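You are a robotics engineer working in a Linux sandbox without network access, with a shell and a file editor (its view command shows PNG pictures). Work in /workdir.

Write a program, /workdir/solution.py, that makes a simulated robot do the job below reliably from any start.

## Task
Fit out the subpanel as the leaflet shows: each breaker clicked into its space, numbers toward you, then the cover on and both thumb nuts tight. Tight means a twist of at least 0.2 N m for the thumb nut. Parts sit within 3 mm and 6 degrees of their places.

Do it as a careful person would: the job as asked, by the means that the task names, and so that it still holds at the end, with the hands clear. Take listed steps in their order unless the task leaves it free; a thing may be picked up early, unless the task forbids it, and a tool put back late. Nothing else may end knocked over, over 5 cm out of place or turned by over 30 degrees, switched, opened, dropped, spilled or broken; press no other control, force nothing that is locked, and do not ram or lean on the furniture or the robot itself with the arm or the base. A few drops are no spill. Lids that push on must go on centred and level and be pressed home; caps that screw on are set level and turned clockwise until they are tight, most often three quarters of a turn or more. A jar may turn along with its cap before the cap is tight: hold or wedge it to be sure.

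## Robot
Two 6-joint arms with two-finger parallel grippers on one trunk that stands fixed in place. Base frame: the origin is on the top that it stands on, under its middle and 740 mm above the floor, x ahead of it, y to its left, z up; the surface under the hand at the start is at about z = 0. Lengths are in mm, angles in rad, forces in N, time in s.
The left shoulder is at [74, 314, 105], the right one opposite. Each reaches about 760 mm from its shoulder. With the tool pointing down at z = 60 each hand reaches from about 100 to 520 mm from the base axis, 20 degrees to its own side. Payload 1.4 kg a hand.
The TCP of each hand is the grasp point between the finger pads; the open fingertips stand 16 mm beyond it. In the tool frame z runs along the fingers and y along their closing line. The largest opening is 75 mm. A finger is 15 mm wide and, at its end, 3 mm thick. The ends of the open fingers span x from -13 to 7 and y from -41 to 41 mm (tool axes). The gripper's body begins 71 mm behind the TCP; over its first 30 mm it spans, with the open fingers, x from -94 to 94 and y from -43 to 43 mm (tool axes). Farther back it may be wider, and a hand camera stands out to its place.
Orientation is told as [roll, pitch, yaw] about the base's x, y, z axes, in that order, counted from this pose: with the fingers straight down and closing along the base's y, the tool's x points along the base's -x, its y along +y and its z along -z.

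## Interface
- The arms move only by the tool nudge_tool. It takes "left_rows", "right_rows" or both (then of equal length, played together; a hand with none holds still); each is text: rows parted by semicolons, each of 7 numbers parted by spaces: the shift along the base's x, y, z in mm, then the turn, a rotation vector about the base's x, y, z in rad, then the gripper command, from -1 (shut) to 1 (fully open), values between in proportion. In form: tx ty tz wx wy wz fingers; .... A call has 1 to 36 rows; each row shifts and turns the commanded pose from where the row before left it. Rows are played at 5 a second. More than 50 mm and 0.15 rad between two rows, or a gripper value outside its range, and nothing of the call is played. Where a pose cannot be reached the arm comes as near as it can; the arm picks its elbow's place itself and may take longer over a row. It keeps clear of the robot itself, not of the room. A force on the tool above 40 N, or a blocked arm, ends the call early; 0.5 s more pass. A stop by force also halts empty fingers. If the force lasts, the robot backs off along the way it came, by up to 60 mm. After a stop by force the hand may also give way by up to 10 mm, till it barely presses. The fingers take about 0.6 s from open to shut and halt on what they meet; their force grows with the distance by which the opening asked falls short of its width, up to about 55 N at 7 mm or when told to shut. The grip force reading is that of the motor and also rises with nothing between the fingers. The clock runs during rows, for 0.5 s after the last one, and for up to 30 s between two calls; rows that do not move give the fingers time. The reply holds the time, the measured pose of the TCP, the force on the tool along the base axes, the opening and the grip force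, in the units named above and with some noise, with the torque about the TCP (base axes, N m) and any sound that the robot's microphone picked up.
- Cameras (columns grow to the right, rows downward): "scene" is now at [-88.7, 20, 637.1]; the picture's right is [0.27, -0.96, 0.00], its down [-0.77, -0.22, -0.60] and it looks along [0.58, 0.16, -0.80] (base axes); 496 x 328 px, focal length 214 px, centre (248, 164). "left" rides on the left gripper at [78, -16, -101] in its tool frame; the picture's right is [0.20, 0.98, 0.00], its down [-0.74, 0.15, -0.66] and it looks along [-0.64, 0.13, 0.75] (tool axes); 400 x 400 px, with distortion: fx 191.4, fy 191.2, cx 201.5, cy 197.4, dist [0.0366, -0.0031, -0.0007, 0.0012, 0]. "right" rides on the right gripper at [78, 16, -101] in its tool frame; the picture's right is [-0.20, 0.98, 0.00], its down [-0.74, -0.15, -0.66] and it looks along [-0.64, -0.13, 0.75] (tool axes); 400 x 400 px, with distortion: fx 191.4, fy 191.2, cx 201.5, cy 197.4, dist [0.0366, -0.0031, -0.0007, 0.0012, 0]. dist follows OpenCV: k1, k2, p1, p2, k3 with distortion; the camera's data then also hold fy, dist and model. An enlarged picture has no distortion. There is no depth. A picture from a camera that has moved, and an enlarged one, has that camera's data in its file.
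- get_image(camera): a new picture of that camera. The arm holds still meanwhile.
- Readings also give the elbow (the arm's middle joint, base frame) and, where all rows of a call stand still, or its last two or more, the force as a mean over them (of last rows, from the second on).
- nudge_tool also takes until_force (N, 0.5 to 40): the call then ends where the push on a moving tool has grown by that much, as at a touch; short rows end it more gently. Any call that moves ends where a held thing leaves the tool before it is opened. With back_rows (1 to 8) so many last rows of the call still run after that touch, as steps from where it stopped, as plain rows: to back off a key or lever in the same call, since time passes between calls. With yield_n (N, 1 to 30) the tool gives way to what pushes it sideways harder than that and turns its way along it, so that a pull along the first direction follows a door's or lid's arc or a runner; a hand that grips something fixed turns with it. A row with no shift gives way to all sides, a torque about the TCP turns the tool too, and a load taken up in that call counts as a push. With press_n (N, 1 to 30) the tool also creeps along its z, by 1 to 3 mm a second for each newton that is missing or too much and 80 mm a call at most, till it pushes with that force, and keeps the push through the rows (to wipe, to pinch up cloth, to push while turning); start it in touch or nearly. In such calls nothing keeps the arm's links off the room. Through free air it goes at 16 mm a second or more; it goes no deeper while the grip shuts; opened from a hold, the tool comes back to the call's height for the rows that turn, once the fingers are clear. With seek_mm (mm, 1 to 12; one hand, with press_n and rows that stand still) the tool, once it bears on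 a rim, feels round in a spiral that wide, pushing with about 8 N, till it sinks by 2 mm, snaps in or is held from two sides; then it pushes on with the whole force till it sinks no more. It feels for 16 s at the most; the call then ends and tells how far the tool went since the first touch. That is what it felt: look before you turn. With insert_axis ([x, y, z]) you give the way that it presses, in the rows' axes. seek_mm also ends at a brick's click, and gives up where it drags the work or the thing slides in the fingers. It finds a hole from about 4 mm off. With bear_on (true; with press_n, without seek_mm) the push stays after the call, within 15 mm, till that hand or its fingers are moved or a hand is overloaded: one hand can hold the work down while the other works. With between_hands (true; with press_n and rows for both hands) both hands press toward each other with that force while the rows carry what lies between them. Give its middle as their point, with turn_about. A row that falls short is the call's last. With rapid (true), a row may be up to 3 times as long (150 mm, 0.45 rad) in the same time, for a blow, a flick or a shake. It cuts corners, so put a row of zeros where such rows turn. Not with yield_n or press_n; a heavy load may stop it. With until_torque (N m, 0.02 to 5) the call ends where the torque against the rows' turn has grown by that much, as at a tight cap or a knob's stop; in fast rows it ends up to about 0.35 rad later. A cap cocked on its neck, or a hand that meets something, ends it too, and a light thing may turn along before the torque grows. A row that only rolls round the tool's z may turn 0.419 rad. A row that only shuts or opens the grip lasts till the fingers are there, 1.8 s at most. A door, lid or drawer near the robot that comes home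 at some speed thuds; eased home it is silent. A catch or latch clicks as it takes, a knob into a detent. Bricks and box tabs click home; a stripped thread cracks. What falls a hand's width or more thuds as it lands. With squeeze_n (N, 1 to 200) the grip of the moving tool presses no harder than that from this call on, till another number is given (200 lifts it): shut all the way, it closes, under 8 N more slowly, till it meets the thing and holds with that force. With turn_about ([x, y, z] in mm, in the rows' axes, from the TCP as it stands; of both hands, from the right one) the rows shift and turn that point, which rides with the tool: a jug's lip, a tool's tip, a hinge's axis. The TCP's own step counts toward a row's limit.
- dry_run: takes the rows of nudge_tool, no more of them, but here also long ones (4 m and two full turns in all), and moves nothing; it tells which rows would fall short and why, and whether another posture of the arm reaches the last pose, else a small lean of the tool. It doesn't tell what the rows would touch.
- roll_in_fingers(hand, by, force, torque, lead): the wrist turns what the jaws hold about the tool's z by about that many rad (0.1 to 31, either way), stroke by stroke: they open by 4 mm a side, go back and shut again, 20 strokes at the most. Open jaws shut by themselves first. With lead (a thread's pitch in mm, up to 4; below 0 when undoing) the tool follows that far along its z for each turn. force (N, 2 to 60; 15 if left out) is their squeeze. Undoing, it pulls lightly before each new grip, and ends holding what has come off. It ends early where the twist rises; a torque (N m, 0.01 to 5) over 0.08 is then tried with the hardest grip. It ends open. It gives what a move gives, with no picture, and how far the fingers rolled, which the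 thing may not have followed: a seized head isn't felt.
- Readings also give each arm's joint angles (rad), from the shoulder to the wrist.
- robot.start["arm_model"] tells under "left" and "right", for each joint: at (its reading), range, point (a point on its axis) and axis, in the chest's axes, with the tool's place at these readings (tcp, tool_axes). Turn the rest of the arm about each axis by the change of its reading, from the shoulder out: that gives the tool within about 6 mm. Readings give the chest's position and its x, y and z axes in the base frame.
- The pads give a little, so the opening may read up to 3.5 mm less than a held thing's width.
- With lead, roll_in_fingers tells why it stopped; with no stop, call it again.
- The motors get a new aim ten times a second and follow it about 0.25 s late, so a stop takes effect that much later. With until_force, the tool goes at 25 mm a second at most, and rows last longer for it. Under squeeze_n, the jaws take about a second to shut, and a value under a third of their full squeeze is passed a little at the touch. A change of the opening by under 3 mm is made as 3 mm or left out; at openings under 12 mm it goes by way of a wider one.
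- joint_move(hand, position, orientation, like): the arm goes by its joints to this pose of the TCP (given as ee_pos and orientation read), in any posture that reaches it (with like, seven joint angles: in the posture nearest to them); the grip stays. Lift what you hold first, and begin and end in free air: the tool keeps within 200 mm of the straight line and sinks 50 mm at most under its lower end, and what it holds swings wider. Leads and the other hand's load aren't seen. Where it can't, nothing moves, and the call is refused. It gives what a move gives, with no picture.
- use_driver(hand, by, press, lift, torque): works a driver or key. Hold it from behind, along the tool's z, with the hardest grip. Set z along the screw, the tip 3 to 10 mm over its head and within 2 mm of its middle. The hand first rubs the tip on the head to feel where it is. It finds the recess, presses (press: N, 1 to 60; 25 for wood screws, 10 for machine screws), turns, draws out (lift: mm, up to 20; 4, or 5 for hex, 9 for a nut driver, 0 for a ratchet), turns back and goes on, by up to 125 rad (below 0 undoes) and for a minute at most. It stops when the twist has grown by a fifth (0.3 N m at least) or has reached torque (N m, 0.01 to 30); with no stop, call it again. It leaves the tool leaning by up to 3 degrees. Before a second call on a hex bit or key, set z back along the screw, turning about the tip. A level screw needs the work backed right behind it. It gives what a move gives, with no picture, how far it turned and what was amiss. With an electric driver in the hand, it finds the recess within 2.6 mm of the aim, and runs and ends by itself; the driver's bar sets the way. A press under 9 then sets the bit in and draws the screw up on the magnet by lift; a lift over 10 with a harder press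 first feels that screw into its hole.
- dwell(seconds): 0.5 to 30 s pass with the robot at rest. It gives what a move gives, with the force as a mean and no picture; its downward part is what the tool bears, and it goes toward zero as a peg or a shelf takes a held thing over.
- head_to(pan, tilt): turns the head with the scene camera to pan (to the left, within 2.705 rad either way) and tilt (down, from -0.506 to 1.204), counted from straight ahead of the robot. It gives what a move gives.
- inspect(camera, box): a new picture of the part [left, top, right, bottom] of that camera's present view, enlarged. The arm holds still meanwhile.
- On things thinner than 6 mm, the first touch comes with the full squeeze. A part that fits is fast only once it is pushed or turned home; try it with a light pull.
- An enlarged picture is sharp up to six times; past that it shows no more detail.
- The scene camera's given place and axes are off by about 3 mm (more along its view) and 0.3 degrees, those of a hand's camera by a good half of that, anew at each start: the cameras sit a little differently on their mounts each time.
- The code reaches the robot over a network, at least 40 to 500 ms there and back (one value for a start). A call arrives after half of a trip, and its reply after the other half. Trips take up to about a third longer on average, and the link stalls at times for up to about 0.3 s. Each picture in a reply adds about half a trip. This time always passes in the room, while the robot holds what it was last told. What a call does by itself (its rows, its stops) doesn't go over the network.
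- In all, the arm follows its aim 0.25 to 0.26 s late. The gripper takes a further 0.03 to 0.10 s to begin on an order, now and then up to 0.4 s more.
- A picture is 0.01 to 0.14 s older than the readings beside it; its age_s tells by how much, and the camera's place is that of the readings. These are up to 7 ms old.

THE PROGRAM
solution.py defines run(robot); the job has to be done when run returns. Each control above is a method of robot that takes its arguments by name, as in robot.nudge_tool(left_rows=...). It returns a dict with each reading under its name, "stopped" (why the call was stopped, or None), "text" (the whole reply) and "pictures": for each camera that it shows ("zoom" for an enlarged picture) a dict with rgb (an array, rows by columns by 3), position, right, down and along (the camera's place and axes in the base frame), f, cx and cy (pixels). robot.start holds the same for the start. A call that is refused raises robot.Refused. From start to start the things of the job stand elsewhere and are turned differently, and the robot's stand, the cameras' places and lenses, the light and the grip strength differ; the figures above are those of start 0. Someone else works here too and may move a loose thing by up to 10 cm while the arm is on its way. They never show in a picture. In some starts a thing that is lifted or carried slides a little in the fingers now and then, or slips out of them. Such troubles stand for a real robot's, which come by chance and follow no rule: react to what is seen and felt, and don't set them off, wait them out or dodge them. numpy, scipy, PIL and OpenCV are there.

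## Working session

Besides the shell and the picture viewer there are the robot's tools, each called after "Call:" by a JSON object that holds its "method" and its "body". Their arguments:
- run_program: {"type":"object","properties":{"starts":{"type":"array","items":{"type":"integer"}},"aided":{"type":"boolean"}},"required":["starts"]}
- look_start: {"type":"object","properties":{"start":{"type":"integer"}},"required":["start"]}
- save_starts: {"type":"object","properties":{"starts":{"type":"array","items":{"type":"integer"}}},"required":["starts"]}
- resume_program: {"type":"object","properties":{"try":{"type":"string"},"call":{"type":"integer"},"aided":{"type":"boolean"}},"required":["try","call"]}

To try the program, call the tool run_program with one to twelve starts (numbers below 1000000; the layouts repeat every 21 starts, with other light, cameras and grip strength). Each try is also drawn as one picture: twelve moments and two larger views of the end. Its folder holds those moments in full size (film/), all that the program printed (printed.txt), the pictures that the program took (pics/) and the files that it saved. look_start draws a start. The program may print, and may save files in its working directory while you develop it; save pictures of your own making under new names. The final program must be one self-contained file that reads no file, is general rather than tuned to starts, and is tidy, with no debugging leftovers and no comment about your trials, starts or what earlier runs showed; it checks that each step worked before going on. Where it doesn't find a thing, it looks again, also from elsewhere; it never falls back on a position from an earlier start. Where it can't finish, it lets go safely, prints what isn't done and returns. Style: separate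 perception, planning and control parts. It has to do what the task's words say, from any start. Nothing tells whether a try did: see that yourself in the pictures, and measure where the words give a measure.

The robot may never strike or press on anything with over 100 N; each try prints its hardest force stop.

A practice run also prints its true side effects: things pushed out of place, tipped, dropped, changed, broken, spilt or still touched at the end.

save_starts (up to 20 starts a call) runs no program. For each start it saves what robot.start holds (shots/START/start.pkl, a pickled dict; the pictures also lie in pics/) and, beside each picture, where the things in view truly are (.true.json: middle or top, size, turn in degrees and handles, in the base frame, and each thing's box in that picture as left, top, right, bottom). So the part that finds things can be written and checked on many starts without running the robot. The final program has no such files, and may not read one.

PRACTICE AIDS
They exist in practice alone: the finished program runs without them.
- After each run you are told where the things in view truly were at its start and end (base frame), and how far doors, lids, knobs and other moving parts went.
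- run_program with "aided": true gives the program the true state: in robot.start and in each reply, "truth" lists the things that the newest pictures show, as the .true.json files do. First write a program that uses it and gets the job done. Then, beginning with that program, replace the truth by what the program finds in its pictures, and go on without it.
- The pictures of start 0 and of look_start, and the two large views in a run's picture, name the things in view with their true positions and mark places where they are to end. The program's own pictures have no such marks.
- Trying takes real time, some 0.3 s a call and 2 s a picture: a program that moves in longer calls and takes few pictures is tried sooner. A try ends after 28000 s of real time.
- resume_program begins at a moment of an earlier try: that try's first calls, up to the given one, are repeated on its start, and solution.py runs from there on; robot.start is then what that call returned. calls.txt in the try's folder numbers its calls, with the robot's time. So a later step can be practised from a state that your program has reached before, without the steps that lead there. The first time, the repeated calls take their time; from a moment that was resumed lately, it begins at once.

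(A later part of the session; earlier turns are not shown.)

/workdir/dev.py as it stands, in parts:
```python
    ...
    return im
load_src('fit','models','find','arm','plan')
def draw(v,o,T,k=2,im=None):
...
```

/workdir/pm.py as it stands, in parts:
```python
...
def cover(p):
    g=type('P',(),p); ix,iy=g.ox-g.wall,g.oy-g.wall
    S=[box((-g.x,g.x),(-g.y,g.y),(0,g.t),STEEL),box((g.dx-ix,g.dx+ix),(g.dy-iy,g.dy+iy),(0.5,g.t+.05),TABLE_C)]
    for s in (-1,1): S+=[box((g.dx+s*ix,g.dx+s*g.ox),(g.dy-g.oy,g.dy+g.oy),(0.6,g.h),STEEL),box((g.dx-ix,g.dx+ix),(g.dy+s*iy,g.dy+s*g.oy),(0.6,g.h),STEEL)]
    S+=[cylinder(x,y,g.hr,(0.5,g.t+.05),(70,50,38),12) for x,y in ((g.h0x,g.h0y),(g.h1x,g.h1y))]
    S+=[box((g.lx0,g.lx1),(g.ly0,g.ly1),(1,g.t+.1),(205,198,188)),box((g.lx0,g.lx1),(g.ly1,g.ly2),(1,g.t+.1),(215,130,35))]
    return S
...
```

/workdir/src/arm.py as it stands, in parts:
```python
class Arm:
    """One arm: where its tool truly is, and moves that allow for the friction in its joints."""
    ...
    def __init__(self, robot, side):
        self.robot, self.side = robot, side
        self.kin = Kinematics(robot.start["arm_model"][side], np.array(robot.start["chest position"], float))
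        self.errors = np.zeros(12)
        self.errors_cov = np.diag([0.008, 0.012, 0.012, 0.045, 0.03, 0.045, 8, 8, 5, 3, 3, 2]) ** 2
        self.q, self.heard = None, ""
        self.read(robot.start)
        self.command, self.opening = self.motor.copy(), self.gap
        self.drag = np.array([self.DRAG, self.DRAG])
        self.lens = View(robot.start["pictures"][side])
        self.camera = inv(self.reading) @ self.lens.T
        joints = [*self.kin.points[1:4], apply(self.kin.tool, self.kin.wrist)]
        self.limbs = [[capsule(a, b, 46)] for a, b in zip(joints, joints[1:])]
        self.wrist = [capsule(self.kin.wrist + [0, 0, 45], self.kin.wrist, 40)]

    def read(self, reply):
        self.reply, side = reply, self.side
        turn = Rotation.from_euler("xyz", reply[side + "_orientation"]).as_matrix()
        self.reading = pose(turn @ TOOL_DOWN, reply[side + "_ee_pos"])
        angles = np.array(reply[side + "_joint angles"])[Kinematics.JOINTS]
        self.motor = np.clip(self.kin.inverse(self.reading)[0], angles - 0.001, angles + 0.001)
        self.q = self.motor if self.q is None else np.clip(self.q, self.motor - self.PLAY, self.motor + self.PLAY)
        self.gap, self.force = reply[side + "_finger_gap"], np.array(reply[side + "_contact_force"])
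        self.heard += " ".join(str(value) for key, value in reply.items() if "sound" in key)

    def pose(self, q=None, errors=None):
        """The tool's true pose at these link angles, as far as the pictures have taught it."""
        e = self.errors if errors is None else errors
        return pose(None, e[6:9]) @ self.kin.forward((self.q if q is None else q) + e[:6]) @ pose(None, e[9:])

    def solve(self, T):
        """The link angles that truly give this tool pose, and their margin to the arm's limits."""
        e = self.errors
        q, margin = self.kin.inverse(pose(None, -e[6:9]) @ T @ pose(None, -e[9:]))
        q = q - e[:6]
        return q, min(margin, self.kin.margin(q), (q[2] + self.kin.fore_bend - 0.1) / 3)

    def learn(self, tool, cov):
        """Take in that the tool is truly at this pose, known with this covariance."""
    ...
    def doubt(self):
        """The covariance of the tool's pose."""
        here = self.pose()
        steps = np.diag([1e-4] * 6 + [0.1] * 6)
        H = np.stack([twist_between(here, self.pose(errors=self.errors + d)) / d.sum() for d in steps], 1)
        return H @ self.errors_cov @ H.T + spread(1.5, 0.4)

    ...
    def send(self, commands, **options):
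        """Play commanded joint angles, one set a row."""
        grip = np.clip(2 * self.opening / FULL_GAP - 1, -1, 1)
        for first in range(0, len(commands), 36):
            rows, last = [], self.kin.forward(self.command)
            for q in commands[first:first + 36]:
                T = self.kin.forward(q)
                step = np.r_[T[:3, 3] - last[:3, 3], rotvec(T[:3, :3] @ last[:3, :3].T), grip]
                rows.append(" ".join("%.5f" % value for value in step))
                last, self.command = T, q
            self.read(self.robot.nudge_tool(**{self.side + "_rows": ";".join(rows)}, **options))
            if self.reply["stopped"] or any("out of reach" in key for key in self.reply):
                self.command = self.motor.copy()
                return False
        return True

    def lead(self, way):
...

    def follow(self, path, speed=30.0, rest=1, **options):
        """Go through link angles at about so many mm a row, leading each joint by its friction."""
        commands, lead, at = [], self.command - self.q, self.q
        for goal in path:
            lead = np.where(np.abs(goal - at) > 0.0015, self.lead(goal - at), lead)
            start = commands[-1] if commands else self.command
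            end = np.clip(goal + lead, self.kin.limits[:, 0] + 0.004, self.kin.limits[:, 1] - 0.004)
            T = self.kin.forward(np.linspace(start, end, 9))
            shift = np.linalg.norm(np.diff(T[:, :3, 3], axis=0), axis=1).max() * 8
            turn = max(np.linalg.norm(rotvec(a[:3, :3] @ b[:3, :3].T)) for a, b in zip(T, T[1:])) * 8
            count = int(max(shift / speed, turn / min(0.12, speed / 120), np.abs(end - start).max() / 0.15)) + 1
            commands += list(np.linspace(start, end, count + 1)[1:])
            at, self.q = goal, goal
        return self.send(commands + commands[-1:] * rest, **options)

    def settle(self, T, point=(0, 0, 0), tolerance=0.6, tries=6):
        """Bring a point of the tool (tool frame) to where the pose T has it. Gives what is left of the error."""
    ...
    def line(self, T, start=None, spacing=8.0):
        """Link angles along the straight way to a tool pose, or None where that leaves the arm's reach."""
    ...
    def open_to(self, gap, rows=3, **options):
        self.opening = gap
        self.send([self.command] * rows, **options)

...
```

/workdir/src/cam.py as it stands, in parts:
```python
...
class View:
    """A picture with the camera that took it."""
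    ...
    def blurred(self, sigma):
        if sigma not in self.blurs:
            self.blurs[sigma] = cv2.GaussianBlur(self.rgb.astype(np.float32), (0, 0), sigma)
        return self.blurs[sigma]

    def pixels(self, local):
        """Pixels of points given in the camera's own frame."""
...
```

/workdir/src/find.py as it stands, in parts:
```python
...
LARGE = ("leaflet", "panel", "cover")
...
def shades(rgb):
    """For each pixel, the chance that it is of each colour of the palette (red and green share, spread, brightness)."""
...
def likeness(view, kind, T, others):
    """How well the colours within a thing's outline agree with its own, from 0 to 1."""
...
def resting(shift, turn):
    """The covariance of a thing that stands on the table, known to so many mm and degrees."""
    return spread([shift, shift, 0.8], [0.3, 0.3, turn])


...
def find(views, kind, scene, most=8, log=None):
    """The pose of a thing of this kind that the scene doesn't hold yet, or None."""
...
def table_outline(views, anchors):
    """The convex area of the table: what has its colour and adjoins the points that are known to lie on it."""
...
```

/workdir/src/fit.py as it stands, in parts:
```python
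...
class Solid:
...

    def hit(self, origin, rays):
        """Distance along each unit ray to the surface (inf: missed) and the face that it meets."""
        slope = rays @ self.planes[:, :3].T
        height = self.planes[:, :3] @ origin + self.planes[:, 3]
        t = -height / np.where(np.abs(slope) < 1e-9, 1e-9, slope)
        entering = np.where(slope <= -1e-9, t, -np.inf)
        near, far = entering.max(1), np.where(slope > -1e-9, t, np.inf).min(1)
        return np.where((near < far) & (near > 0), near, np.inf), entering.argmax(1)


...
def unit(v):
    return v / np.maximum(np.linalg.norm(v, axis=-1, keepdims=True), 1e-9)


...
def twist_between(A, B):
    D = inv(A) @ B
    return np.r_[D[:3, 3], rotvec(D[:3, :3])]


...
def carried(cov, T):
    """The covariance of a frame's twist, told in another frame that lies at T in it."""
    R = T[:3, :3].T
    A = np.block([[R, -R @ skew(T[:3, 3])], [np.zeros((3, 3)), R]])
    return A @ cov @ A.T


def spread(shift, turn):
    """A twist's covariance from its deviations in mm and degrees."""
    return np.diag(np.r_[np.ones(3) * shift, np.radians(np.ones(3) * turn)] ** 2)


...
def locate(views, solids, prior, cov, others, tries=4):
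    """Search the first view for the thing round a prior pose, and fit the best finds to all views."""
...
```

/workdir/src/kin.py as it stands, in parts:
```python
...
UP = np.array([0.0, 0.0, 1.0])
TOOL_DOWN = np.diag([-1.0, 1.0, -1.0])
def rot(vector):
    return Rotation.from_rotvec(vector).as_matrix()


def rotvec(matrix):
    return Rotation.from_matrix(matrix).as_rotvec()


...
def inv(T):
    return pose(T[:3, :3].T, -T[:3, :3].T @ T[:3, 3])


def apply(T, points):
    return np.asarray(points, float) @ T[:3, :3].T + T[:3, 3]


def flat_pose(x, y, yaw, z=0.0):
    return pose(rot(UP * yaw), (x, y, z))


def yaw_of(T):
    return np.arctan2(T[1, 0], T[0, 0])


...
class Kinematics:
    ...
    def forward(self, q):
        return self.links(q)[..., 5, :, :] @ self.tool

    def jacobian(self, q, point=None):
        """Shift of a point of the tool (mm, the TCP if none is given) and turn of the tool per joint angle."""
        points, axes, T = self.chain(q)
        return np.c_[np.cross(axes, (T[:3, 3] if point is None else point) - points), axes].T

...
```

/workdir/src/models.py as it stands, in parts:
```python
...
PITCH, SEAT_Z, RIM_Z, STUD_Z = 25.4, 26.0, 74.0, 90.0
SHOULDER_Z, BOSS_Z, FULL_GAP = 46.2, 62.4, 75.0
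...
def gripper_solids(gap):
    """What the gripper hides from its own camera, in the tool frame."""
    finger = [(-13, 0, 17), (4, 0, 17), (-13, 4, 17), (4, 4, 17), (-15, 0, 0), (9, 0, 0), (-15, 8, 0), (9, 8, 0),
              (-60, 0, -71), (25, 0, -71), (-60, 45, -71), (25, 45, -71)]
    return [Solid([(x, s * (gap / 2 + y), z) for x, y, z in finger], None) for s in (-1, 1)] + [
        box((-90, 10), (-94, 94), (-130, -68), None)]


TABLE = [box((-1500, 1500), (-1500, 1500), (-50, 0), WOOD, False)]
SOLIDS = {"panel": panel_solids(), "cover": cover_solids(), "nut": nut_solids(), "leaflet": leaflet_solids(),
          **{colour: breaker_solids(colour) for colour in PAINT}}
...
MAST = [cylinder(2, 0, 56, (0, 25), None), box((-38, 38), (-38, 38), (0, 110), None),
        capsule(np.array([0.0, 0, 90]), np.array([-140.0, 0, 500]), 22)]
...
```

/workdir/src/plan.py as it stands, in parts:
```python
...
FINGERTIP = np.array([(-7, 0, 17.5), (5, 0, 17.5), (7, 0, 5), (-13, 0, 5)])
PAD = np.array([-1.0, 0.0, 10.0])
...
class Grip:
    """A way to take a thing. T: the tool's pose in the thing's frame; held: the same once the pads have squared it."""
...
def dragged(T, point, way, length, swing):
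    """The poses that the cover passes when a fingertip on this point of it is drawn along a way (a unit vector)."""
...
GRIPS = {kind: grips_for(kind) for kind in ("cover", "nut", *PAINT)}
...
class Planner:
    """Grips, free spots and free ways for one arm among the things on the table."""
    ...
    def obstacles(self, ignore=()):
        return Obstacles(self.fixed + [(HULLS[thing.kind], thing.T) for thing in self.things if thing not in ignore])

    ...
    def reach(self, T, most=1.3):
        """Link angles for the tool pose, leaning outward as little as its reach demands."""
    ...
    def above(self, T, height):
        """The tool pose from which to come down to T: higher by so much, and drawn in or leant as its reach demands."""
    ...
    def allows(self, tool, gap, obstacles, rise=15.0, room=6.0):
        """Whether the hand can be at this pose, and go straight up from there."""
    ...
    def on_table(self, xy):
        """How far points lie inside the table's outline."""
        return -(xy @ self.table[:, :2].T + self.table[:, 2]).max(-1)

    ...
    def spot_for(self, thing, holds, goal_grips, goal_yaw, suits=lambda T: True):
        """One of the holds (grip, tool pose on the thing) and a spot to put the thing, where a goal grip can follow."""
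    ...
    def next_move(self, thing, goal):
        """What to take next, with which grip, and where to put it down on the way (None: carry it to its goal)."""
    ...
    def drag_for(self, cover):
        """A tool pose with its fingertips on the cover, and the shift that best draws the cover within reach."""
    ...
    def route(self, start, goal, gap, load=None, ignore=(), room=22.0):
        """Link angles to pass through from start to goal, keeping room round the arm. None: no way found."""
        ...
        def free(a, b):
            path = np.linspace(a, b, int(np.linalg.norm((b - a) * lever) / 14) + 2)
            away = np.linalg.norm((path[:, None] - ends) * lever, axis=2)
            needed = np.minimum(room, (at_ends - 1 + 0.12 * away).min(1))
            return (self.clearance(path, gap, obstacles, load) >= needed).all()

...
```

```bash
cd /workdir
cat > src/eyes.py <<'E'
KINDS = ["leaflet", "panel", "cover", "green", "red", "red", "blue", "blue", "yellow", "white", "nut", "nut"]


class Thing:
    """Something on the table: its pose, how many mm that may be off, and whether it sits in the panel."""

    def __init__(self, kind, T, doubt):
        self.kind, self.T, self.doubt, self.fitted = kind, T, doubt, False


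def level(T):
    return flat_pose(*T[:2, 3], yaw_of(T))


class Eyes:
    """Keeps the list of the things on the table true to what the cameras see."""

    def __init__(self, robot, arms):
        self.robot, self.arms, self.things = robot, arms, []

    @property
    def arm(self):
        return self.arms[0]

    def all(self, kind):
        return [thing for thing in self.things if thing.kind == kind]

    def missing(self):
        return [kind for i, kind in enumerate(KINDS) if KINDS[:i].count(kind) >= len(self.all(kind))]

    def scene(self, without=()):
        return [(SOLIDS[thing.kind], thing.T) for thing in self.things if thing not in without]

    def prepared(self, view):
        view.shades = shades(view.blurred(0.7))
        view.robot = [(MAST, np.eye(4))] + [part for arm in self.arms for part in arm.solids()]
        return view

    def survey(self):
        """Look over the table with the head's camera for the things that are missing. Gives the wide views."""
        wide, near = [], []
        for pan in (0.45, -0.45):
            self.robot.head_to(pan=pan, tilt=0.95)
            wide.append(self.prepared(View(self.robot.get_image(camera="scene")["pictures"]["scene"])))
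            w, h = (int(v) for v in wide[-1].size)
            for x, y in ((0, 0), (0.46, 0), (0, 0.46), (0.46, 0.46)):
                part = [int(x * w), int(y * h), int((x + 0.54) * w), int((y + 0.54) * h)]
                near.append(self.prepared(View(self.robot.inspect(camera="scene", box=part)["pictures"]["zoom"])))
        self.collect(wide, near, 9.0)
        return wide

    def collect(self, wide, near, doubt):
        for kind in self.missing():
            T = find(wide if kind in LARGE else near, kind, self.scene())
            if T is not None:
                self.things.append(Thing(kind, T, doubt))
                print("found", kind, T[:2, 3].round(), round(np.degrees(yaw_of(T))))  #D

    def hand_view(self, points=None, margin=0.0):
        """A picture from the working hand, enlarged round these points if any are given."""
        arm = self.arm
        if points is None:
            return self.prepared(arm.view())
        local = apply(inv(arm.pose() @ arm.camera), points)
        uv, size = arm.lens.pixels(local), arm.lens.size
        low, high = np.clip(uv.min(0), 0, size), np.clip(uv.max(0), 0, size)
        side = np.clip((high - low).max() + 2 * margin * arm.lens.f[0] / max(local[:, 2].min(), 60), 80, size.min())
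        corner = np.clip((low + high - side) / 2, 0, size - side)
        return self.prepared(arm.view(np.r_[corner, corner + side]) if side < 0.85 * size.min() else arm.view())

    def view_of(self, thing):
        corners = np.concatenate([solid.vertices for solid in SOLIDS[thing.kind]])
        return self.hand_view(apply(thing.T, corners), 8 + 2 * thing.doubt)

    def fit(self, view, thing, cov, held=None):
        """A standing thing's pose in a view of the hand, in which all the table may seem a little shifted."""
        riders = [other for other in self.things if other.fitted and thing.kind == "panel"]
        solids = SOLIDS[thing.kind] + [s.moved(inv(thing.T) @ rider.T) for rider in riders for s in SOLIDS[rider.kind]]
        rest = self.scene([thing, held] + riders) + [(TABLE, np.eye(4))]
        in_hand = [] if held is None else [(SOLIDS[held.kind], held.T)]
        cov = cov + carried(self.arm.doubt(), inv(self.arm.pose()) @ thing.T)
        return locate([view], solids, thing.T, cov,
                      lambda T: [(parts, T @ inv(thing.T) @ S) for parts, S in rest] + view.robot + in_hand)

    def confirm(self, view, thing):
        """The fit of a loose thing near where it was last seen, and whether it is to be believed."""
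        fit = self.fit(view, thing, resting(thing.doubt, 0.6 * thing.doubt))
        others = self.scene([thing]) + view.robot
        return fit, fit.count > 12 and fit.support > 0.45 and likeness(view, thing.kind, fit.T, others) > 0.25

    def look_at(self, thing):
        """Look at a loose thing and what lies round it. Gives its pose as the hand sees it, or None if it has gone."""
        view = self.view_of(thing)
        fit, there = self.confirm(view, thing)
        print("look", thing.kind, round(fit.support, 2), fit.count, there, dg(twist_between(thing.T, fit.T)))  #D
        if there and thing.kind != "nut":
            T = fit.T @ flat_pose(0, 0, np.pi)
            others = self.scene([thing]) + view.robot + [(TABLE, fit.T)]
            turned = settle([view], SOLIDS[thing.kind], T, T, spread(1, 1), lambda _: others, 4.0)
            fit = turned if turned.support > fit.support + 0.04 else fit
            print("   turned", round(turned.support, 2))  #D
        if there:
            thing.T, thing.doubt = level(fit.T), 3.0
        else:
            self.things.remove(thing)
        self.look_round(thing)
        return fit.T if there else None

    def look_round(self, known=None):
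        """Bring the loose things in the hand's view up to date, and seek the missing ones in it."""
        view = self.hand_view()
        for thing in list(self.things):
            near = np.linalg.norm(thing.T[:3, 3] - self.arm.pose()[:3, 3]) < 260
            if near and thing is not known and thing.kind in GRIPS and not thing.fitted:
                fit, there = self.confirm(view, thing)
                if there and fit.count > 25:
                    thing.T, thing.doubt = level(fit.T), min(thing.doubt, 5.0)
                elif fit.count > 50 and fit.support < 0.3:
                    print("gone", thing.kind, round(fit.support, 2), fit.count)  #D
                    self.things.remove(thing)
        self.collect([view], [view], 6.0)

    def sight_panel(self, view, held=None):
        """The panel's pose as the hand sees it, or None. It is the mark from which the arm learns its own errors."""
        panel, arm = self.all("panel")[0], self.arm
        fit = self.fit(view, panel, resting(0.3, 0.1), held)
        print("panel", round(fit.support, 2), fit.count, dg(twist_between(panel.T, fit.T)))  #D
        if fit.support < 0.4 or fit.count < 60:
            return None
        seen = inv(arm.pose()) @ fit.T
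        arm.learn(panel.T @ inv(seen), carried(fit.cov, inv(seen)))
        view.T = arm.pose() @ arm.camera
        return arm.pose() @ seen

    def in_hand(self, view, thing, held, cov):
        """The pose of a held thing in the tool's frame, or None if it isn't seen there."""
        tool = self.arm.pose()
        others = self.scene([thing]) + [(gripper_solids(self.arm.gap), tool), (TABLE, np.eye(4))]
        fit = locate([view], SOLIDS[thing.kind], tool @ held, cov, lambda _: others)
        print("in hand", round(fit.support, 2), fit.count, dg(twist_between(tool @ held, fit.T)))  #D
        return inv(tool) @ fit.T if fit.support > 0.35 and fit.count > 20 else None
E
python3 - <<'E'
s=open('/workdir/src/fit.py').read()
s=s.replace('''    def hit(self, origin, rays):''','''    def moved(self, T):
        solid = copy(self)
        solid.vertices, solid.middle, solid.planes = apply(T, self.vertices), apply(T, self.middle), self.planes @ inv(T)
        return solid

    def hit(self, origin, rays):''')
s="from copy import copy\n"+s
open('/workdir/src/fit.py','w').write(s)

s=open('/workdir/src/arm.py').read()
s=s.replace('''        self.q, self.heard = None, ""
''','''        self.q, self.heard, self.load = None, "", None
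''')
s=s.replace('''        self.heard += " ".join(str(value) for key, value in reply.items() if "sound" in key)
''','''        self.heard += " ".join(f"{key} {value}" for key, value in reply.items() if "sound" in key)
        if odd(reply): print("   REPLY", odd(reply))  #D
''')
s=s.replace('''                self.command = self.motor.copy()
                return False
        return True
''','''                self.come_to_rest()
                return False
        return True

    def come_to_rest(self):
        """After a move that was cut short, make the command agree with where the arm is."""
        where = {name: self.reply[f"{self.side}_{key}"]
                 for name, key in (("position", "ee_pos"), ("orientation", "orientation"), ("like", "joint angles"))}
        self.command = self.motor.copy()
        try:
            self.read(self.robot.joint_move(hand=self.side, **where))
        except self.robot.Refused:
            print("   joint_move refused")  #D
            pass

    def bend(self, q, force, point):
        """How far the command has to lie beyond these angles for a point of the tool (tool frame) to exert a force."""
        at = apply(self.kin.forward(q + self.errors[:6]), point)
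        return self.kin.jacobian(q + self.errors[:6], at)[:3].T @ force / self.STIFFNESS

    def sag(self, q):
        """The bend that bears the load (its weight and its middle in the tool frame)."""
        return np.zeros(6) if self.load is None else self.bend(q, UP * self.load[0], self.load[1])

    def press(self, force, point, rows=4):
        """Push with a point of the tool from where the arm is."""
        self.send(list(np.linspace(self.command, self.motor + self.bend(self.q, force, point), rows + 1)[1:]))
''')
s=s.replace('''        commands, lead, at = [], self.command - self.q, self.q
''','''        commands, at = [], self.q
        lead = np.clip(self.command - self.q - self.sag(self.q), self.lead(-np.ones(6)), self.lead(np.ones(6)))
''')
s=s.replace('''def follow(self, path, speed=30.0, rest=1, **options):''','''def follow(self, path, speed=30.0, rest=1, push=None, **options):''')
s=s.replace('''            end = np.clip(goal + lead, self.kin''','''            bend = self.sag(goal) if push is None else self.bend(goal, *push)
            end = np.clip(goal + lead + bend, self.kin''')
open('/workdir/src/arm.py','w').write(s)
E
cat > src/job.py <<'E'
SPACES = [("green", 1.5), ("red", 3), ("blue", 4), ("white", 5), ("red", 6), ("yellow", 7), ("blue", 8)]
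WEIGHTS = {"cover": 3.0, "nut": 0.3, "green": 1.5}


class Trouble(Exception):
    """A step went wrong in a way that a fresh look and another attempt may mend."""


def raised(T, height):
    return pose(None, UP * height) @ T


class Hand:
    """Takes, carries and puts down things with the working arm."""

    def __init__(self, arm, eyes, planner):
        self.arm, self.eyes, self.planner = arm, eyes, planner
        self.thing, self.grip, self.held = None, None, None

    def follow(self, path, **options):
        if path is None:
            raise Trouble("no way for the arm")
        arrived = self.arm.follow(path, **options)
        if self.thing is not None:
            self.thing.T = self.arm.pose() @ self.held
            if self.arm.gap < 0.5 * self.grip.width:
                self.eyes.things.remove(self.thing)
                self.let_go()
                raise Trouble("it slipped out of the fingers")
        if not arrived:
            raise Trouble("the arm was stopped")

    def go(self, T, speed=35.0):
        """Go to a tool pose round everything that is in the way, leaning if the reach demands it."""
        arm, goal = self.arm, self.planner.reach(T)
        load = None if self.thing is None else (self.thing.kind, self.held)
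        ways = (self.planner.route(arm.q, goal, max(arm.gap, arm.opening), load, [self.thing], room)
                for room in ((22, 10) if goal is not None else ()))
        arm.drag += 0.5 * (Arm.DRAG - arm.drag)
        self.follow(next((way for way in ways if way is not None), None), speed=speed)

    def slide(self, T, speed=10.0, **options):
        """Go straight to a tool pose."""
        self.follow(self.arm.line(T), speed=speed, **options)

    def rise(self, height=55.0):
        """Go straight up as far as the reach allows, then on by leaning."""
        start = self.arm.pose()
        for first in (height, 25.0, 12.0, 0.0):
            path, top = self.arm.line(raised(start, first)), self.planner.above(start, height)
            if path is not None:
                return self.follow(path + ([] if top is None or first == height else [self.arm.solve(top)[0]]), speed=12)

    def let_go(self):
        self.arm.open_to(self.arm.gap + 16 if self.arm.gap > 10 else FULL_GAP)
        self.thing = self.arm.load = None

    def approach(self, thing, tool):
        """Look at a thing from above the pose in which the tool is to meet it. Gives its pose as seen."""
        self.go(self.planner.above(tool, 55))
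        seen = self.eyes.look_at(thing)
        if seen is None:
            raise Trouble(f"the {thing.kind} is no longer where it was")
        return seen

    def grasp(self, thing, grip, seen):
        arm, tool = self.arm, seen @ grip.T
        near = raised(tool, 28) if arm.line(raised(tool, 28)) else self.planner.above(tool, 28)
        self.follow(near is not None and arm.line(near) or [arm.solve(tool)[0]], speed=15)
        arm.settle(near, PAD, tolerance=1.5, tries=2)
        self.slide(tool, speed=8)
        miss = arm.settle(tool, PAD, tolerance=1.3, tries=2)
        print("grasp", thing.kind, dg(miss), arm.force)  #D
        if miss[2] < -5:
            raise Trouble("the fingers came down on something")
        arm.open_to(0, 2)
        if abs(arm.gap - grip.width) > (3.5 if grip.steady else 9):
            print("gap", arm.gap)  #D
            arm.open_to(grip.opening)
            raise Trouble("the grip missed")
        held = inv(arm.pose()) @ seen @ grip.T @ inv(grip.held)
        held[1, 3] = inv(grip.held)[1, 3]
        self.thing, self.grip, self.held = thing, grip, held
        arm.load = WEIGHTS.get(thing.kind, 0.8), apply(held, [0, 0, 10])
        self.rise(40)
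        print("lifted", arm.gap, arm.force, 'lag', (arm.command - arm.motor - arm.sag(arm.q)) * 1000)  #D
        self.see_load(spread(2, 2) if grip.steady else spread(3, [4, 4, 12]))

    def see_load(self, cov, view=None):
        """Measure how the thing lies in the fingers."""
        view = view or self.eyes.view_of(self.thing)
        around = carried(cov, inv(pose(None, apply(inv(self.held), PAD))))
        held = self.eyes.in_hand(view, self.thing, self.held, around)
        if held is None:
            held = self.eyes.in_hand(view, self.thing, self.held, 9 * around)
        if held is not None:
            self.held = held
        self.thing.T = self.arm.pose() @ self.held

    def put_down(self, spot):
        arm, thing = self.arm, self.thing
        self.go(self.planner.above(spot @ inv(self.held), 25))
        self.see_load(spread(1.5, 2))
        tool = spot @ inv(self.held)
        self.slide(raised(tool, 8))
        arm.settle(raised(tool, 8), self.held[:3, 3], tolerance=2, tries=2)
        self.slide(raised(tool, -4), speed=5)
        arm.load = None
        self.follow([arm.q], rest=0)
        thing.T, thing.doubt = level(thing.T), 4.0
        self.let_go()
        self.rise()

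    def drag(self, cover):
        """Draw the cover nearer with the fingertips."""
        arm, plan = self.arm, self.planner.drag_for(cover)
        if plan is not None:
            arm.open_to(0, 1)
            seen = self.approach(cover, plan[0])
            plan = self.planner.drag_for(cover)
        if plan is None:
            raise Trouble("the cover is out of reach")
        tool, shift = plan
        tip = FINGERTIP[(FINGERTIP @ tool[2, :3]).argmin()]
        print("drag", apply(inv(cover.T) @ tool, tip), shift, np.arccos(-tool[2, 2]))  #D
        self.go(raised(tool, 14))
        arm.settle(raised(tool, 10), tip, tolerance=2.5, tries=2)
        self.slide(raised(tool, -3), speed=5)
        start, way = arm.pose(), unit(shift)
        arm.press(-9 * UP, tip)
        self.follow(arm.line(pose(None, shift) @ start, start), speed=9, push=(4 * way - 9 * UP, tip))
        went = np.linalg.norm(arm.pose()[:2, 3] - start[:2, 3])
        print("  dragged", went, arm.force)  #D
        cover.T, cover.doubt = dragged(cover.T, apply(inv(cover.T) @ start, tip)[:2], way[:2], 0.93 * went, 0.9)[-1], 16.0
        self.follow([arm.q], rest=0)
        self.rise(70)
        if self.eyes.look_at(cover) is None:
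            raise Trouble("the cover didn't follow the fingers")

    def take(self, thing, goal):
        """Get a thing into a grip with which it can be set at its goal, moving it or its neighbours first if need be."""
        planner, looked, seen = self.planner, None, None
        for _ in range(14):
            if thing not in self.eyes.things:
                raise Trouble(f"the {thing.kind} is no longer where it was")
            move = planner.next_move(thing, goal)
            if move is None and thing.kind == "cover":
                self.drag(thing)
                continue
            if move is None:
                raise Trouble(f"the {thing.kind} is out of reach")
            item, grip, spot = move
            tool = item.T @ grip.T
            print("move", item.kind, desc(grip), None if spot is None else spot[:2, 3])  #D
            offset = twist_between(planner.above(tool, 55), self.arm.pose())
            if self.arm.opening != grip.opening:
                self.arm.open_to(grip.opening, 1)
            if looked is not item or np.linalg.norm(offset[:3]) > 20 or np.linalg.norm(offset[3:]) > 0.25:
                looked, seen = item, self.approach(item, tool)
                continue
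            self.grasp(item, grip, seen)
            if spot is None:
                return
            if not planner.allows(spot @ inv(self.held), grip.opening, planner.obstacles([item])):
                other = planner.spot_for(item, [(grip, inv(self.held))], GRIPS[item.kind][:12], yaw_of(goal))
                spot = level(seen) if other is None else other[1]
            self.put_down(spot)
            looked = None
        raise Trouble(f"no good grip on the {thing.kind}")


class Job:
    """The steps of the leaflet, each checked before the next."""

    def __init__(self, robot):
        self.arms = [Arm(robot, side) for side in ("left", "right")]
        self.eyes = Eyes(robot, self.arms)
        self.hand = self.planner = None

    @property
    def arm(self):
        return self.arms[0]

    @property
    def panel(self):
        return self.eyes.all("panel")[0]

    def prepare(self):
        """Find everything, choose the arm, and teach it its errors over the panel."""
        eyes = self.eyes
        views = eyes.survey()
        if not eyes.all("panel") or not eyes.all("leaflet"):
            raise Trouble("the panel or its leaflet isn't in sight")
        self.arms.sort(key=lambda arm: np.linalg.norm(arm.kin.base - self.panel.T[:3, 3]))
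        self.planner = Planner(*self.arms, eyes.things)
        feet = [arm.kin.base[:2] for arm in self.arms]
        self.planner.table = table_outline(views, feet + [np.zeros(2)] + [thing.T[:2, 3] for thing in eyes.things])
        self.hand = Hand(self.arm, eyes, self.planner)
        self.arm.open_to(66, 1)
        for x, lean in ((-30, 0.3), (60, 0.0)):
            tools = [self.panel.T @ flat_pose(0, 0, turn) @ pose(None, (x, 0, 0)) @ Grip(0, lean, 125, 0).T for turn in (0, np.pi)]
            self.hand.go(max(tools, key=lambda T: self.arm.solve(T)[1] + 9 * (self.planner.reach(T) is not None)))
            if eyes.sight_panel(eyes.hand_view()) is None:
                raise Trouble("the hand's camera doesn't see the panel")

    def search(self, kind):
        """Look for missing things from the head and from places all over the table, until one of this kind is free."""
        eyes, base = self.eyes, self.arm.kin.base
        places = [T for T in (self.panel.T @ flat_pose(x, y, 0) for x in (250, -250, 430, -430, 0) for y in (0, -190, 170))
                  if self.planner.on_table(T[:2, 3]) > 20]
        for count, place in enumerate([None] + places):
            if any(not thing.fitted for thing in eyes.all(kind)):
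                return
            if place is not None:
                out = place[:3, 3] - base
                at = base + unit(out) * np.clip(np.linalg.norm(out) - 60, 230, 520) + UP * 170
                try:
                    self.hand.go(pose(rot(UP * np.arctan2(out[1], out[0])) @ TOOL_DOWN, at))
                except Trouble:
                    continue
                eyes.look_round()
            if count % 3 == 0 and kind in eyes.missing():
                eyes.survey()
        raise Trouble(f"no {kind} is in sight")

    def fetch(self, kind, place):
        """Take the nearest loose thing of a kind, to be set at a place in the panel."""
        self.search(kind)
        thing = min((thing for thing in self.eyes.all(kind) if not thing.fitted),
                    key=lambda thing: np.linalg.norm(thing.T[:3, 3] - self.arm.kin.base))
        self.hand.take(thing, self.panel.T @ place)
        return thing

    def sight(self, points=None):
        """Measure the panel and the held thing in one picture. Gives the panel's pose as the hand sees it."""
        hand = self.hand
        view = self.eyes.hand_view(None if points is None else apply(self.panel.T, points), 10)
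        seen = self.eyes.sight_panel(view, hand.thing)
        if seen is None:
            raise Trouble("the panel isn't where it was")
        if hand.thing is not None:
            hand.see_load(spread(1, 1.2), view)
        return seen

    def fit_breaker(self, colour, space):
        hand, arm = self.hand, self.arm
        place = pose(None, ((space - 4.5) * PITCH, 0, SEAT_Z))
        breaker = self.fetch(colour, place)
        aside = pose(None, (min(space - 1.5, 1) * 11, 0, 0))
        hand.go(raised(self.panel.T @ aside @ place, 88) @ inv(hand.held))
        seen = self.sight()
        hand.go(raised(seen @ aside @ place, 28) @ inv(hand.held), speed=15)
        region = apply(place, [(x, y, z) for x in (-45, 45) for y in (-66, 66) for z in (0, 80)])
        for attempt in range(5):
            seen = self.sight(region)
            for _ in range(2):
                arm.settle(raised(seen @ place, 20) @ inv(hand.held), hand.held[:3, 3], tolerance=0.7, tries=5)
                seen = self.sight(region)
                miss = twist_between(raised(seen @ place, 20), arm.pose() @ hand.held)
                print("  aligned", dg(miss))  #D
                if np.abs(miss[:2]).max() < 0.8:
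                    break
            hand.slide(raised(seen @ place, -2) @ inv(hand.held), speed=7)
            miss = twist_between(seen @ place, arm.pose() @ hand.held)
            print("  down", dg(miss), arm.force)  #D
            if miss[2] < 7 and self.click(seen @ place):
                break
            hand.slide(raised(seen @ place, 24) @ inv(hand.held))
        else:
            raise Trouble(f"the {colour} breaker doesn't go into its space")
        hand.follow([arm.q], rest=0)
        breaker.T, breaker.fitted = self.panel.T @ place, True
        hand.let_go()
        hand.rise(45)

    def click(self, seat):
        """Press the held breaker home. Gives whether it clicked."""
        arm, hand = self.arm, self.hand
        arm.heard = ""
        for force in (12, 20, 27, 33):
            arm.press(-force * UP, apply(hand.held, [0, 0, 30]))
            print("  press", force, dg(twist_between(seat, arm.pose() @ hand.held)), arm.force, arm.heard)  #D
            if "click" in arm.heard:
                return True
        return True

    def steps(self):
        yield "finding the parts", self.prepare
        for colour, space in SPACES:
            yield f"the {colour} breaker in space {int(space)}", lambda: self.fit_breaker(colour, space)

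    def recover(self):
        """Get back to an empty hand in free air."""
        hand = self.hand
        if hand is None:
            return
        hand.rise(40)
        if hand.thing is not None:
            found = self.planner.spot_for(hand.thing, [(hand.grip, inv(hand.held))], GRIPS[hand.thing.kind][:12], yaw_of(self.panel.T))
            if found is not None:
                hand.put_down(found[1])


def run(robot):
    job = Job(robot)
    for name, step in job.steps():
        for _ in range(6):
            try:
                print("=== %s  t=%.0f" % (name, job.arm.reply["time_s"]))  #D
                step()
                break
            except Trouble as trouble:
                print(f"Trouble with {name}: {trouble}.")
                job.recover()
        else:
            print(f"Not done: {name}, and the steps after it.")
            return
    print("Done.")
E
cat > src/dbg.py <<'E'
np.set_printoptions(precision=1,suppress=True,linewidth=160)
def dg(t): return np.r_[t[:3],np.degrees(t[3:])]
def odd(reply):
    return {k:v for k,v in reply.items() if not k.startswith(('left_','right_','chest','head','left j','right j')) and k not in('text','pictures','truth','time_s','arm_model') and v is not None}
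def desc(g):
    z=g.T[:3,2]; y=g.held[:3,1]; sk=np.linalg.norm(rotvec(g.T[:3,:3]@g.held[:3,:3].T))
    return ('A' if abs(y[1])>.7 else 'B')+f'{np.arccos(-z[2]):.1f}'+(f's{sk:.1f}' if sk>.01 else '')
E
cat > build.sh <<'E'
#!/bin/bash
cd /workdir; cat src/kin.py src/dbg.py src/cam.py src/fit.py src/models.py src/find.py src/eyes.py src/plan.py src/arm.py src/job.py "$@" > solution.py; python3 -c "import solution"
E
sed -i "s/'find','arm','plan'/'dbg','find','eyes','arm','plan','job'/" dev.py; sed -i "s/^np.set_printoptions(precision=2.*//" dev.py
./build.sh
```

```text
(no output)
```

Call:
{"method": "run_program", "body": {"starts": [0]}}

```text
start 0: the program ran to its end; ended at 468 s after 296 calls; force stops 0; side effects: none; picture: runs/013_start0/film.png
truly, at the start (base frame, mm): kitchen subpanel middle [411.0, 128.0, 45.0], turned -140.0 degrees; panel cover middle [769.0, 305.0, 11.0], turned -136.0 degrees; green double breaker middle [140.0, -14.0, 36.0], turned -157.0 degrees; red breaker middle [570.0, 318.0, 36.0], turned -173.0 degrees; blue breaker middle [118.0, -198.0, 36.0], turned -153.0 degrees; white breaker middle [466.0, 418.0, 36.0], turned -154.0 degrees; red breaker middle [243.0, 4.0, 36.0], turned -139.0 degrees; yellow breaker middle [668.0, 547.0, 36.0], turned -106.0 degrees; blue breaker middle [568.0, 510.0, 36.0], turned -159.0 degrees; thumb nut middle [274.0, -66.0, 8.0], turned -143.0 degrees; thumb nut middle [167.0, -100.0, 8.0], turned -165.0 degrees; subpanel leaflet middle [551.0, -157.0, 133.0], turned -123.0 degrees
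truly, at the end (base frame, mm): kitchen subpanel middle [411.0, 128.0, 45.0], turned -140.0 degrees; panel cover middle [769.0, 305.0, 11.0], turned -136.0 degrees; green double breaker middle [470.0, 177.0, 62.0], turned -140.0 degrees; red breaker middle [382.0, 103.0, 62.0], turned -140.0 degrees; blue breaker middle [421.0, 136.0, 62.0], turned -140.0 degrees; white breaker middle [402.0, 120.0, 62.0], turned -140.0 degrees; red breaker middle [441.0, 153.0, 62.0], turned -140.0 degrees; yellow breaker middle [363.0, 87.0, 62.0], turned -140.0 degrees; blue breaker middle [344.0, 71.0, 62.0], turned -140.0 degrees; thumb nut middle [274.0, -66.0, 8.0], turned -143.0 degrees; thumb nut middle [167.0, -100.0, 8.0], turned -165.0 degrees; subpanel leaflet middle [551.0, -157.0, 133.0], turned -123.0 degrees
3  0.7 -0.1 -0.  -0.2 -0. ] [-1.3  0.7  2.8]
lifted 43.4 [-4.6 -1.3 -3.1] lag [  3.4  16.4 -26.5  13.1   6.5  -7.4]
in hand 0.79 330 [-1.2 -0.4  0.7  0.   0.3 -0. ]
panel 0.71 459 [ 0.3 -0.2 -0.2  0.2 -0.3  0.1]
in hand 0.78 113 [ 1.7 -0.3 -2.3 -0.3 -0.6 -0.4]
panel 0.72 853 [ 0.4  0.3 -0.2  0.1 -0.2 -0.2]
in hand 0.68 199 [-0.1  0.4 -1.1  0.4 -0.7  0.3]
panel 0.72 837 [-0.2 -0.4 -0.  -0.1 -0.  -0.1]
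in hand 0.67 173 [ 0.  -0.  -0.2  0.  -0.2  0. ]
  aligned [ 0.5  0.9  0.7  0.5 -0.2  0. ]
panel 0.73 829 [ 0.1  0.1  0.   0.1 -0.1 -0.2]
in hand 0.67 173 [-0.1 -0.  -0.1 -0.   0.   0. ]
  aligned [-1.   0.9 -0.2  0.3  0.   0.1]
  down [-0.5  0.2  0.1  0.1  0.   0. ] [-0.9  0.4  3.9]
  press 12 [-0.7 -0.3 -0.6 -0.1  0.1  0.1] [-0.2 -0.9 10.3] 
  press 20 [-1.1 -0.9 -1.4 -0.2  0.2  0.1] [ 0.8 -0.5 18.8] 
   REPLY {'heard': 'snap'}
  press 27 [-0.4 -2.9 -4.5 -0.6  0.   0.1] [-0.6  0.9 25.4] 
  press 33 [-0.2 -3.7 -7.9 -1.2 -0.   0. ] [ 2.6 -1.3 31.1] 
=== the blue breaker in space 8  t=378
move blue A0.5 [416. 450.]
look blue 0.84 390 True [-4.4 -0.1 -2.9 -0.6  0.6 -1.5]
   turned 0.66
move blue A0.5 [416. 450.]
grasp blue [ 0.5  0.5 -1.8 -0.1 -0.2  0.1] [-0.7 -0.3  2.9]
lifted 43.4 [-3.3 -1.5 -1.2] lag [  2.5  32.4 -16.3  18.6   3.3  -6.3]
in hand 0.72 373 [-0.3 -0.3  1.2  0.  -1.1 -0.2]
in hand 0.73 373 [-0.2  0.1  0.1  0.1  0.4 -0.2]
move blue A0.1 None
look blue 0.83 409 True [ 0.  -0.9 -3.1 -0.6  0.2 -0.8]
   turned 0.67
move blue A0.1 None
grasp blue [ 0.3 -0.  -0.4 -0.2  0.2 -0.1] [-0.6  0.3  1.6]
lifted 43.4 [-5.3 -1.2 -4.3] lag [  3.   20.7 -30.3  18.6   6.8   5.6]
in hand 0.72 352 [ 0.  -0.8  0.1 -0.2  0.2  0.2]
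panel 0.72 446 [-0.1 -0.1 -0.4  0.2 -0.3  0.1]
in hand 0.71 115 [-0.   0.2  0.   0.3  0.1 -0.1]
panel 0.72 869 [ 0.5  0.6  0.1  0.1 -0.1 -0.1]
in hand 0.16 206 [ 0.9  1.  -0.9  0.9  0.2  0.3]
in hand 0.61 200 [  0.1   0.6 -10.5   0.4   0.9  -0.3]
panel 0.74 888 [ 0.8 -0.2 -0.2  0.  -0.3 -0.1]
in hand 0.64 194 [-0.5 -0.4 -0.7 -0.2  0.   0. ]
  aligned [-1.4  0.6 -0.7 -0.2  0.3 -0.1]
panel 0.75 900 [ 1.3 -0.4 -0.1  0.1 -0.3 -0.2]
in hand 0.63 193 [-0.1 -0.2 -0.3 -0.1 -0.2  0.1]
  aligned [-0.6  0.  -0.9 -0.3 -0.1 -0.2]
  down [-0.4  1.3  0.7  0.4  0.1  0.1] [ 4.3 -3.6  3.1]
  press 12 [-1.3  0.7 -0.7  0.2  0.3  0.1] [ 2.1 -1.3 10.7] 
   REPLY {'heard': 'snap'}
  press 20 [-1.8  0.1 -2.1  0.1  0.5  0. ] [ 0.2  0.4 18.7] 
  press 27 [-0.9 -1.8 -4.4 -0.4  0.4 -0. ] [ 0.6  0.2 25. ] 
  press 33 [-0.9 -2.7 -8.1 -1.   0.3 -0.1] [ 2.4 -0.1 31.8] 
Done.
```

```bash
cd /workdir && ls && wc -l src/*.py
```

```text
allm.pkl
ba.py
build.sh
cal.py
dev.py
exp.py
exp0.py
kin0.py
mont.py
pics
pm.py
pp.pkl
runs
shots
solution.py
src
start0
t1.py
t2.py
t3.py
t4.py
t5.py
t6.py
t7.py
t8.py
  185 src/arm.py
   46 src/cam.py
    7 src/dbg.py
  141 src/eyes.py
  146 src/find.py
  267 src/fit.py
  318 src/job.py
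  113 src/kin.py
   77 src/models.py
  299 src/plan.py
 1599 total
```

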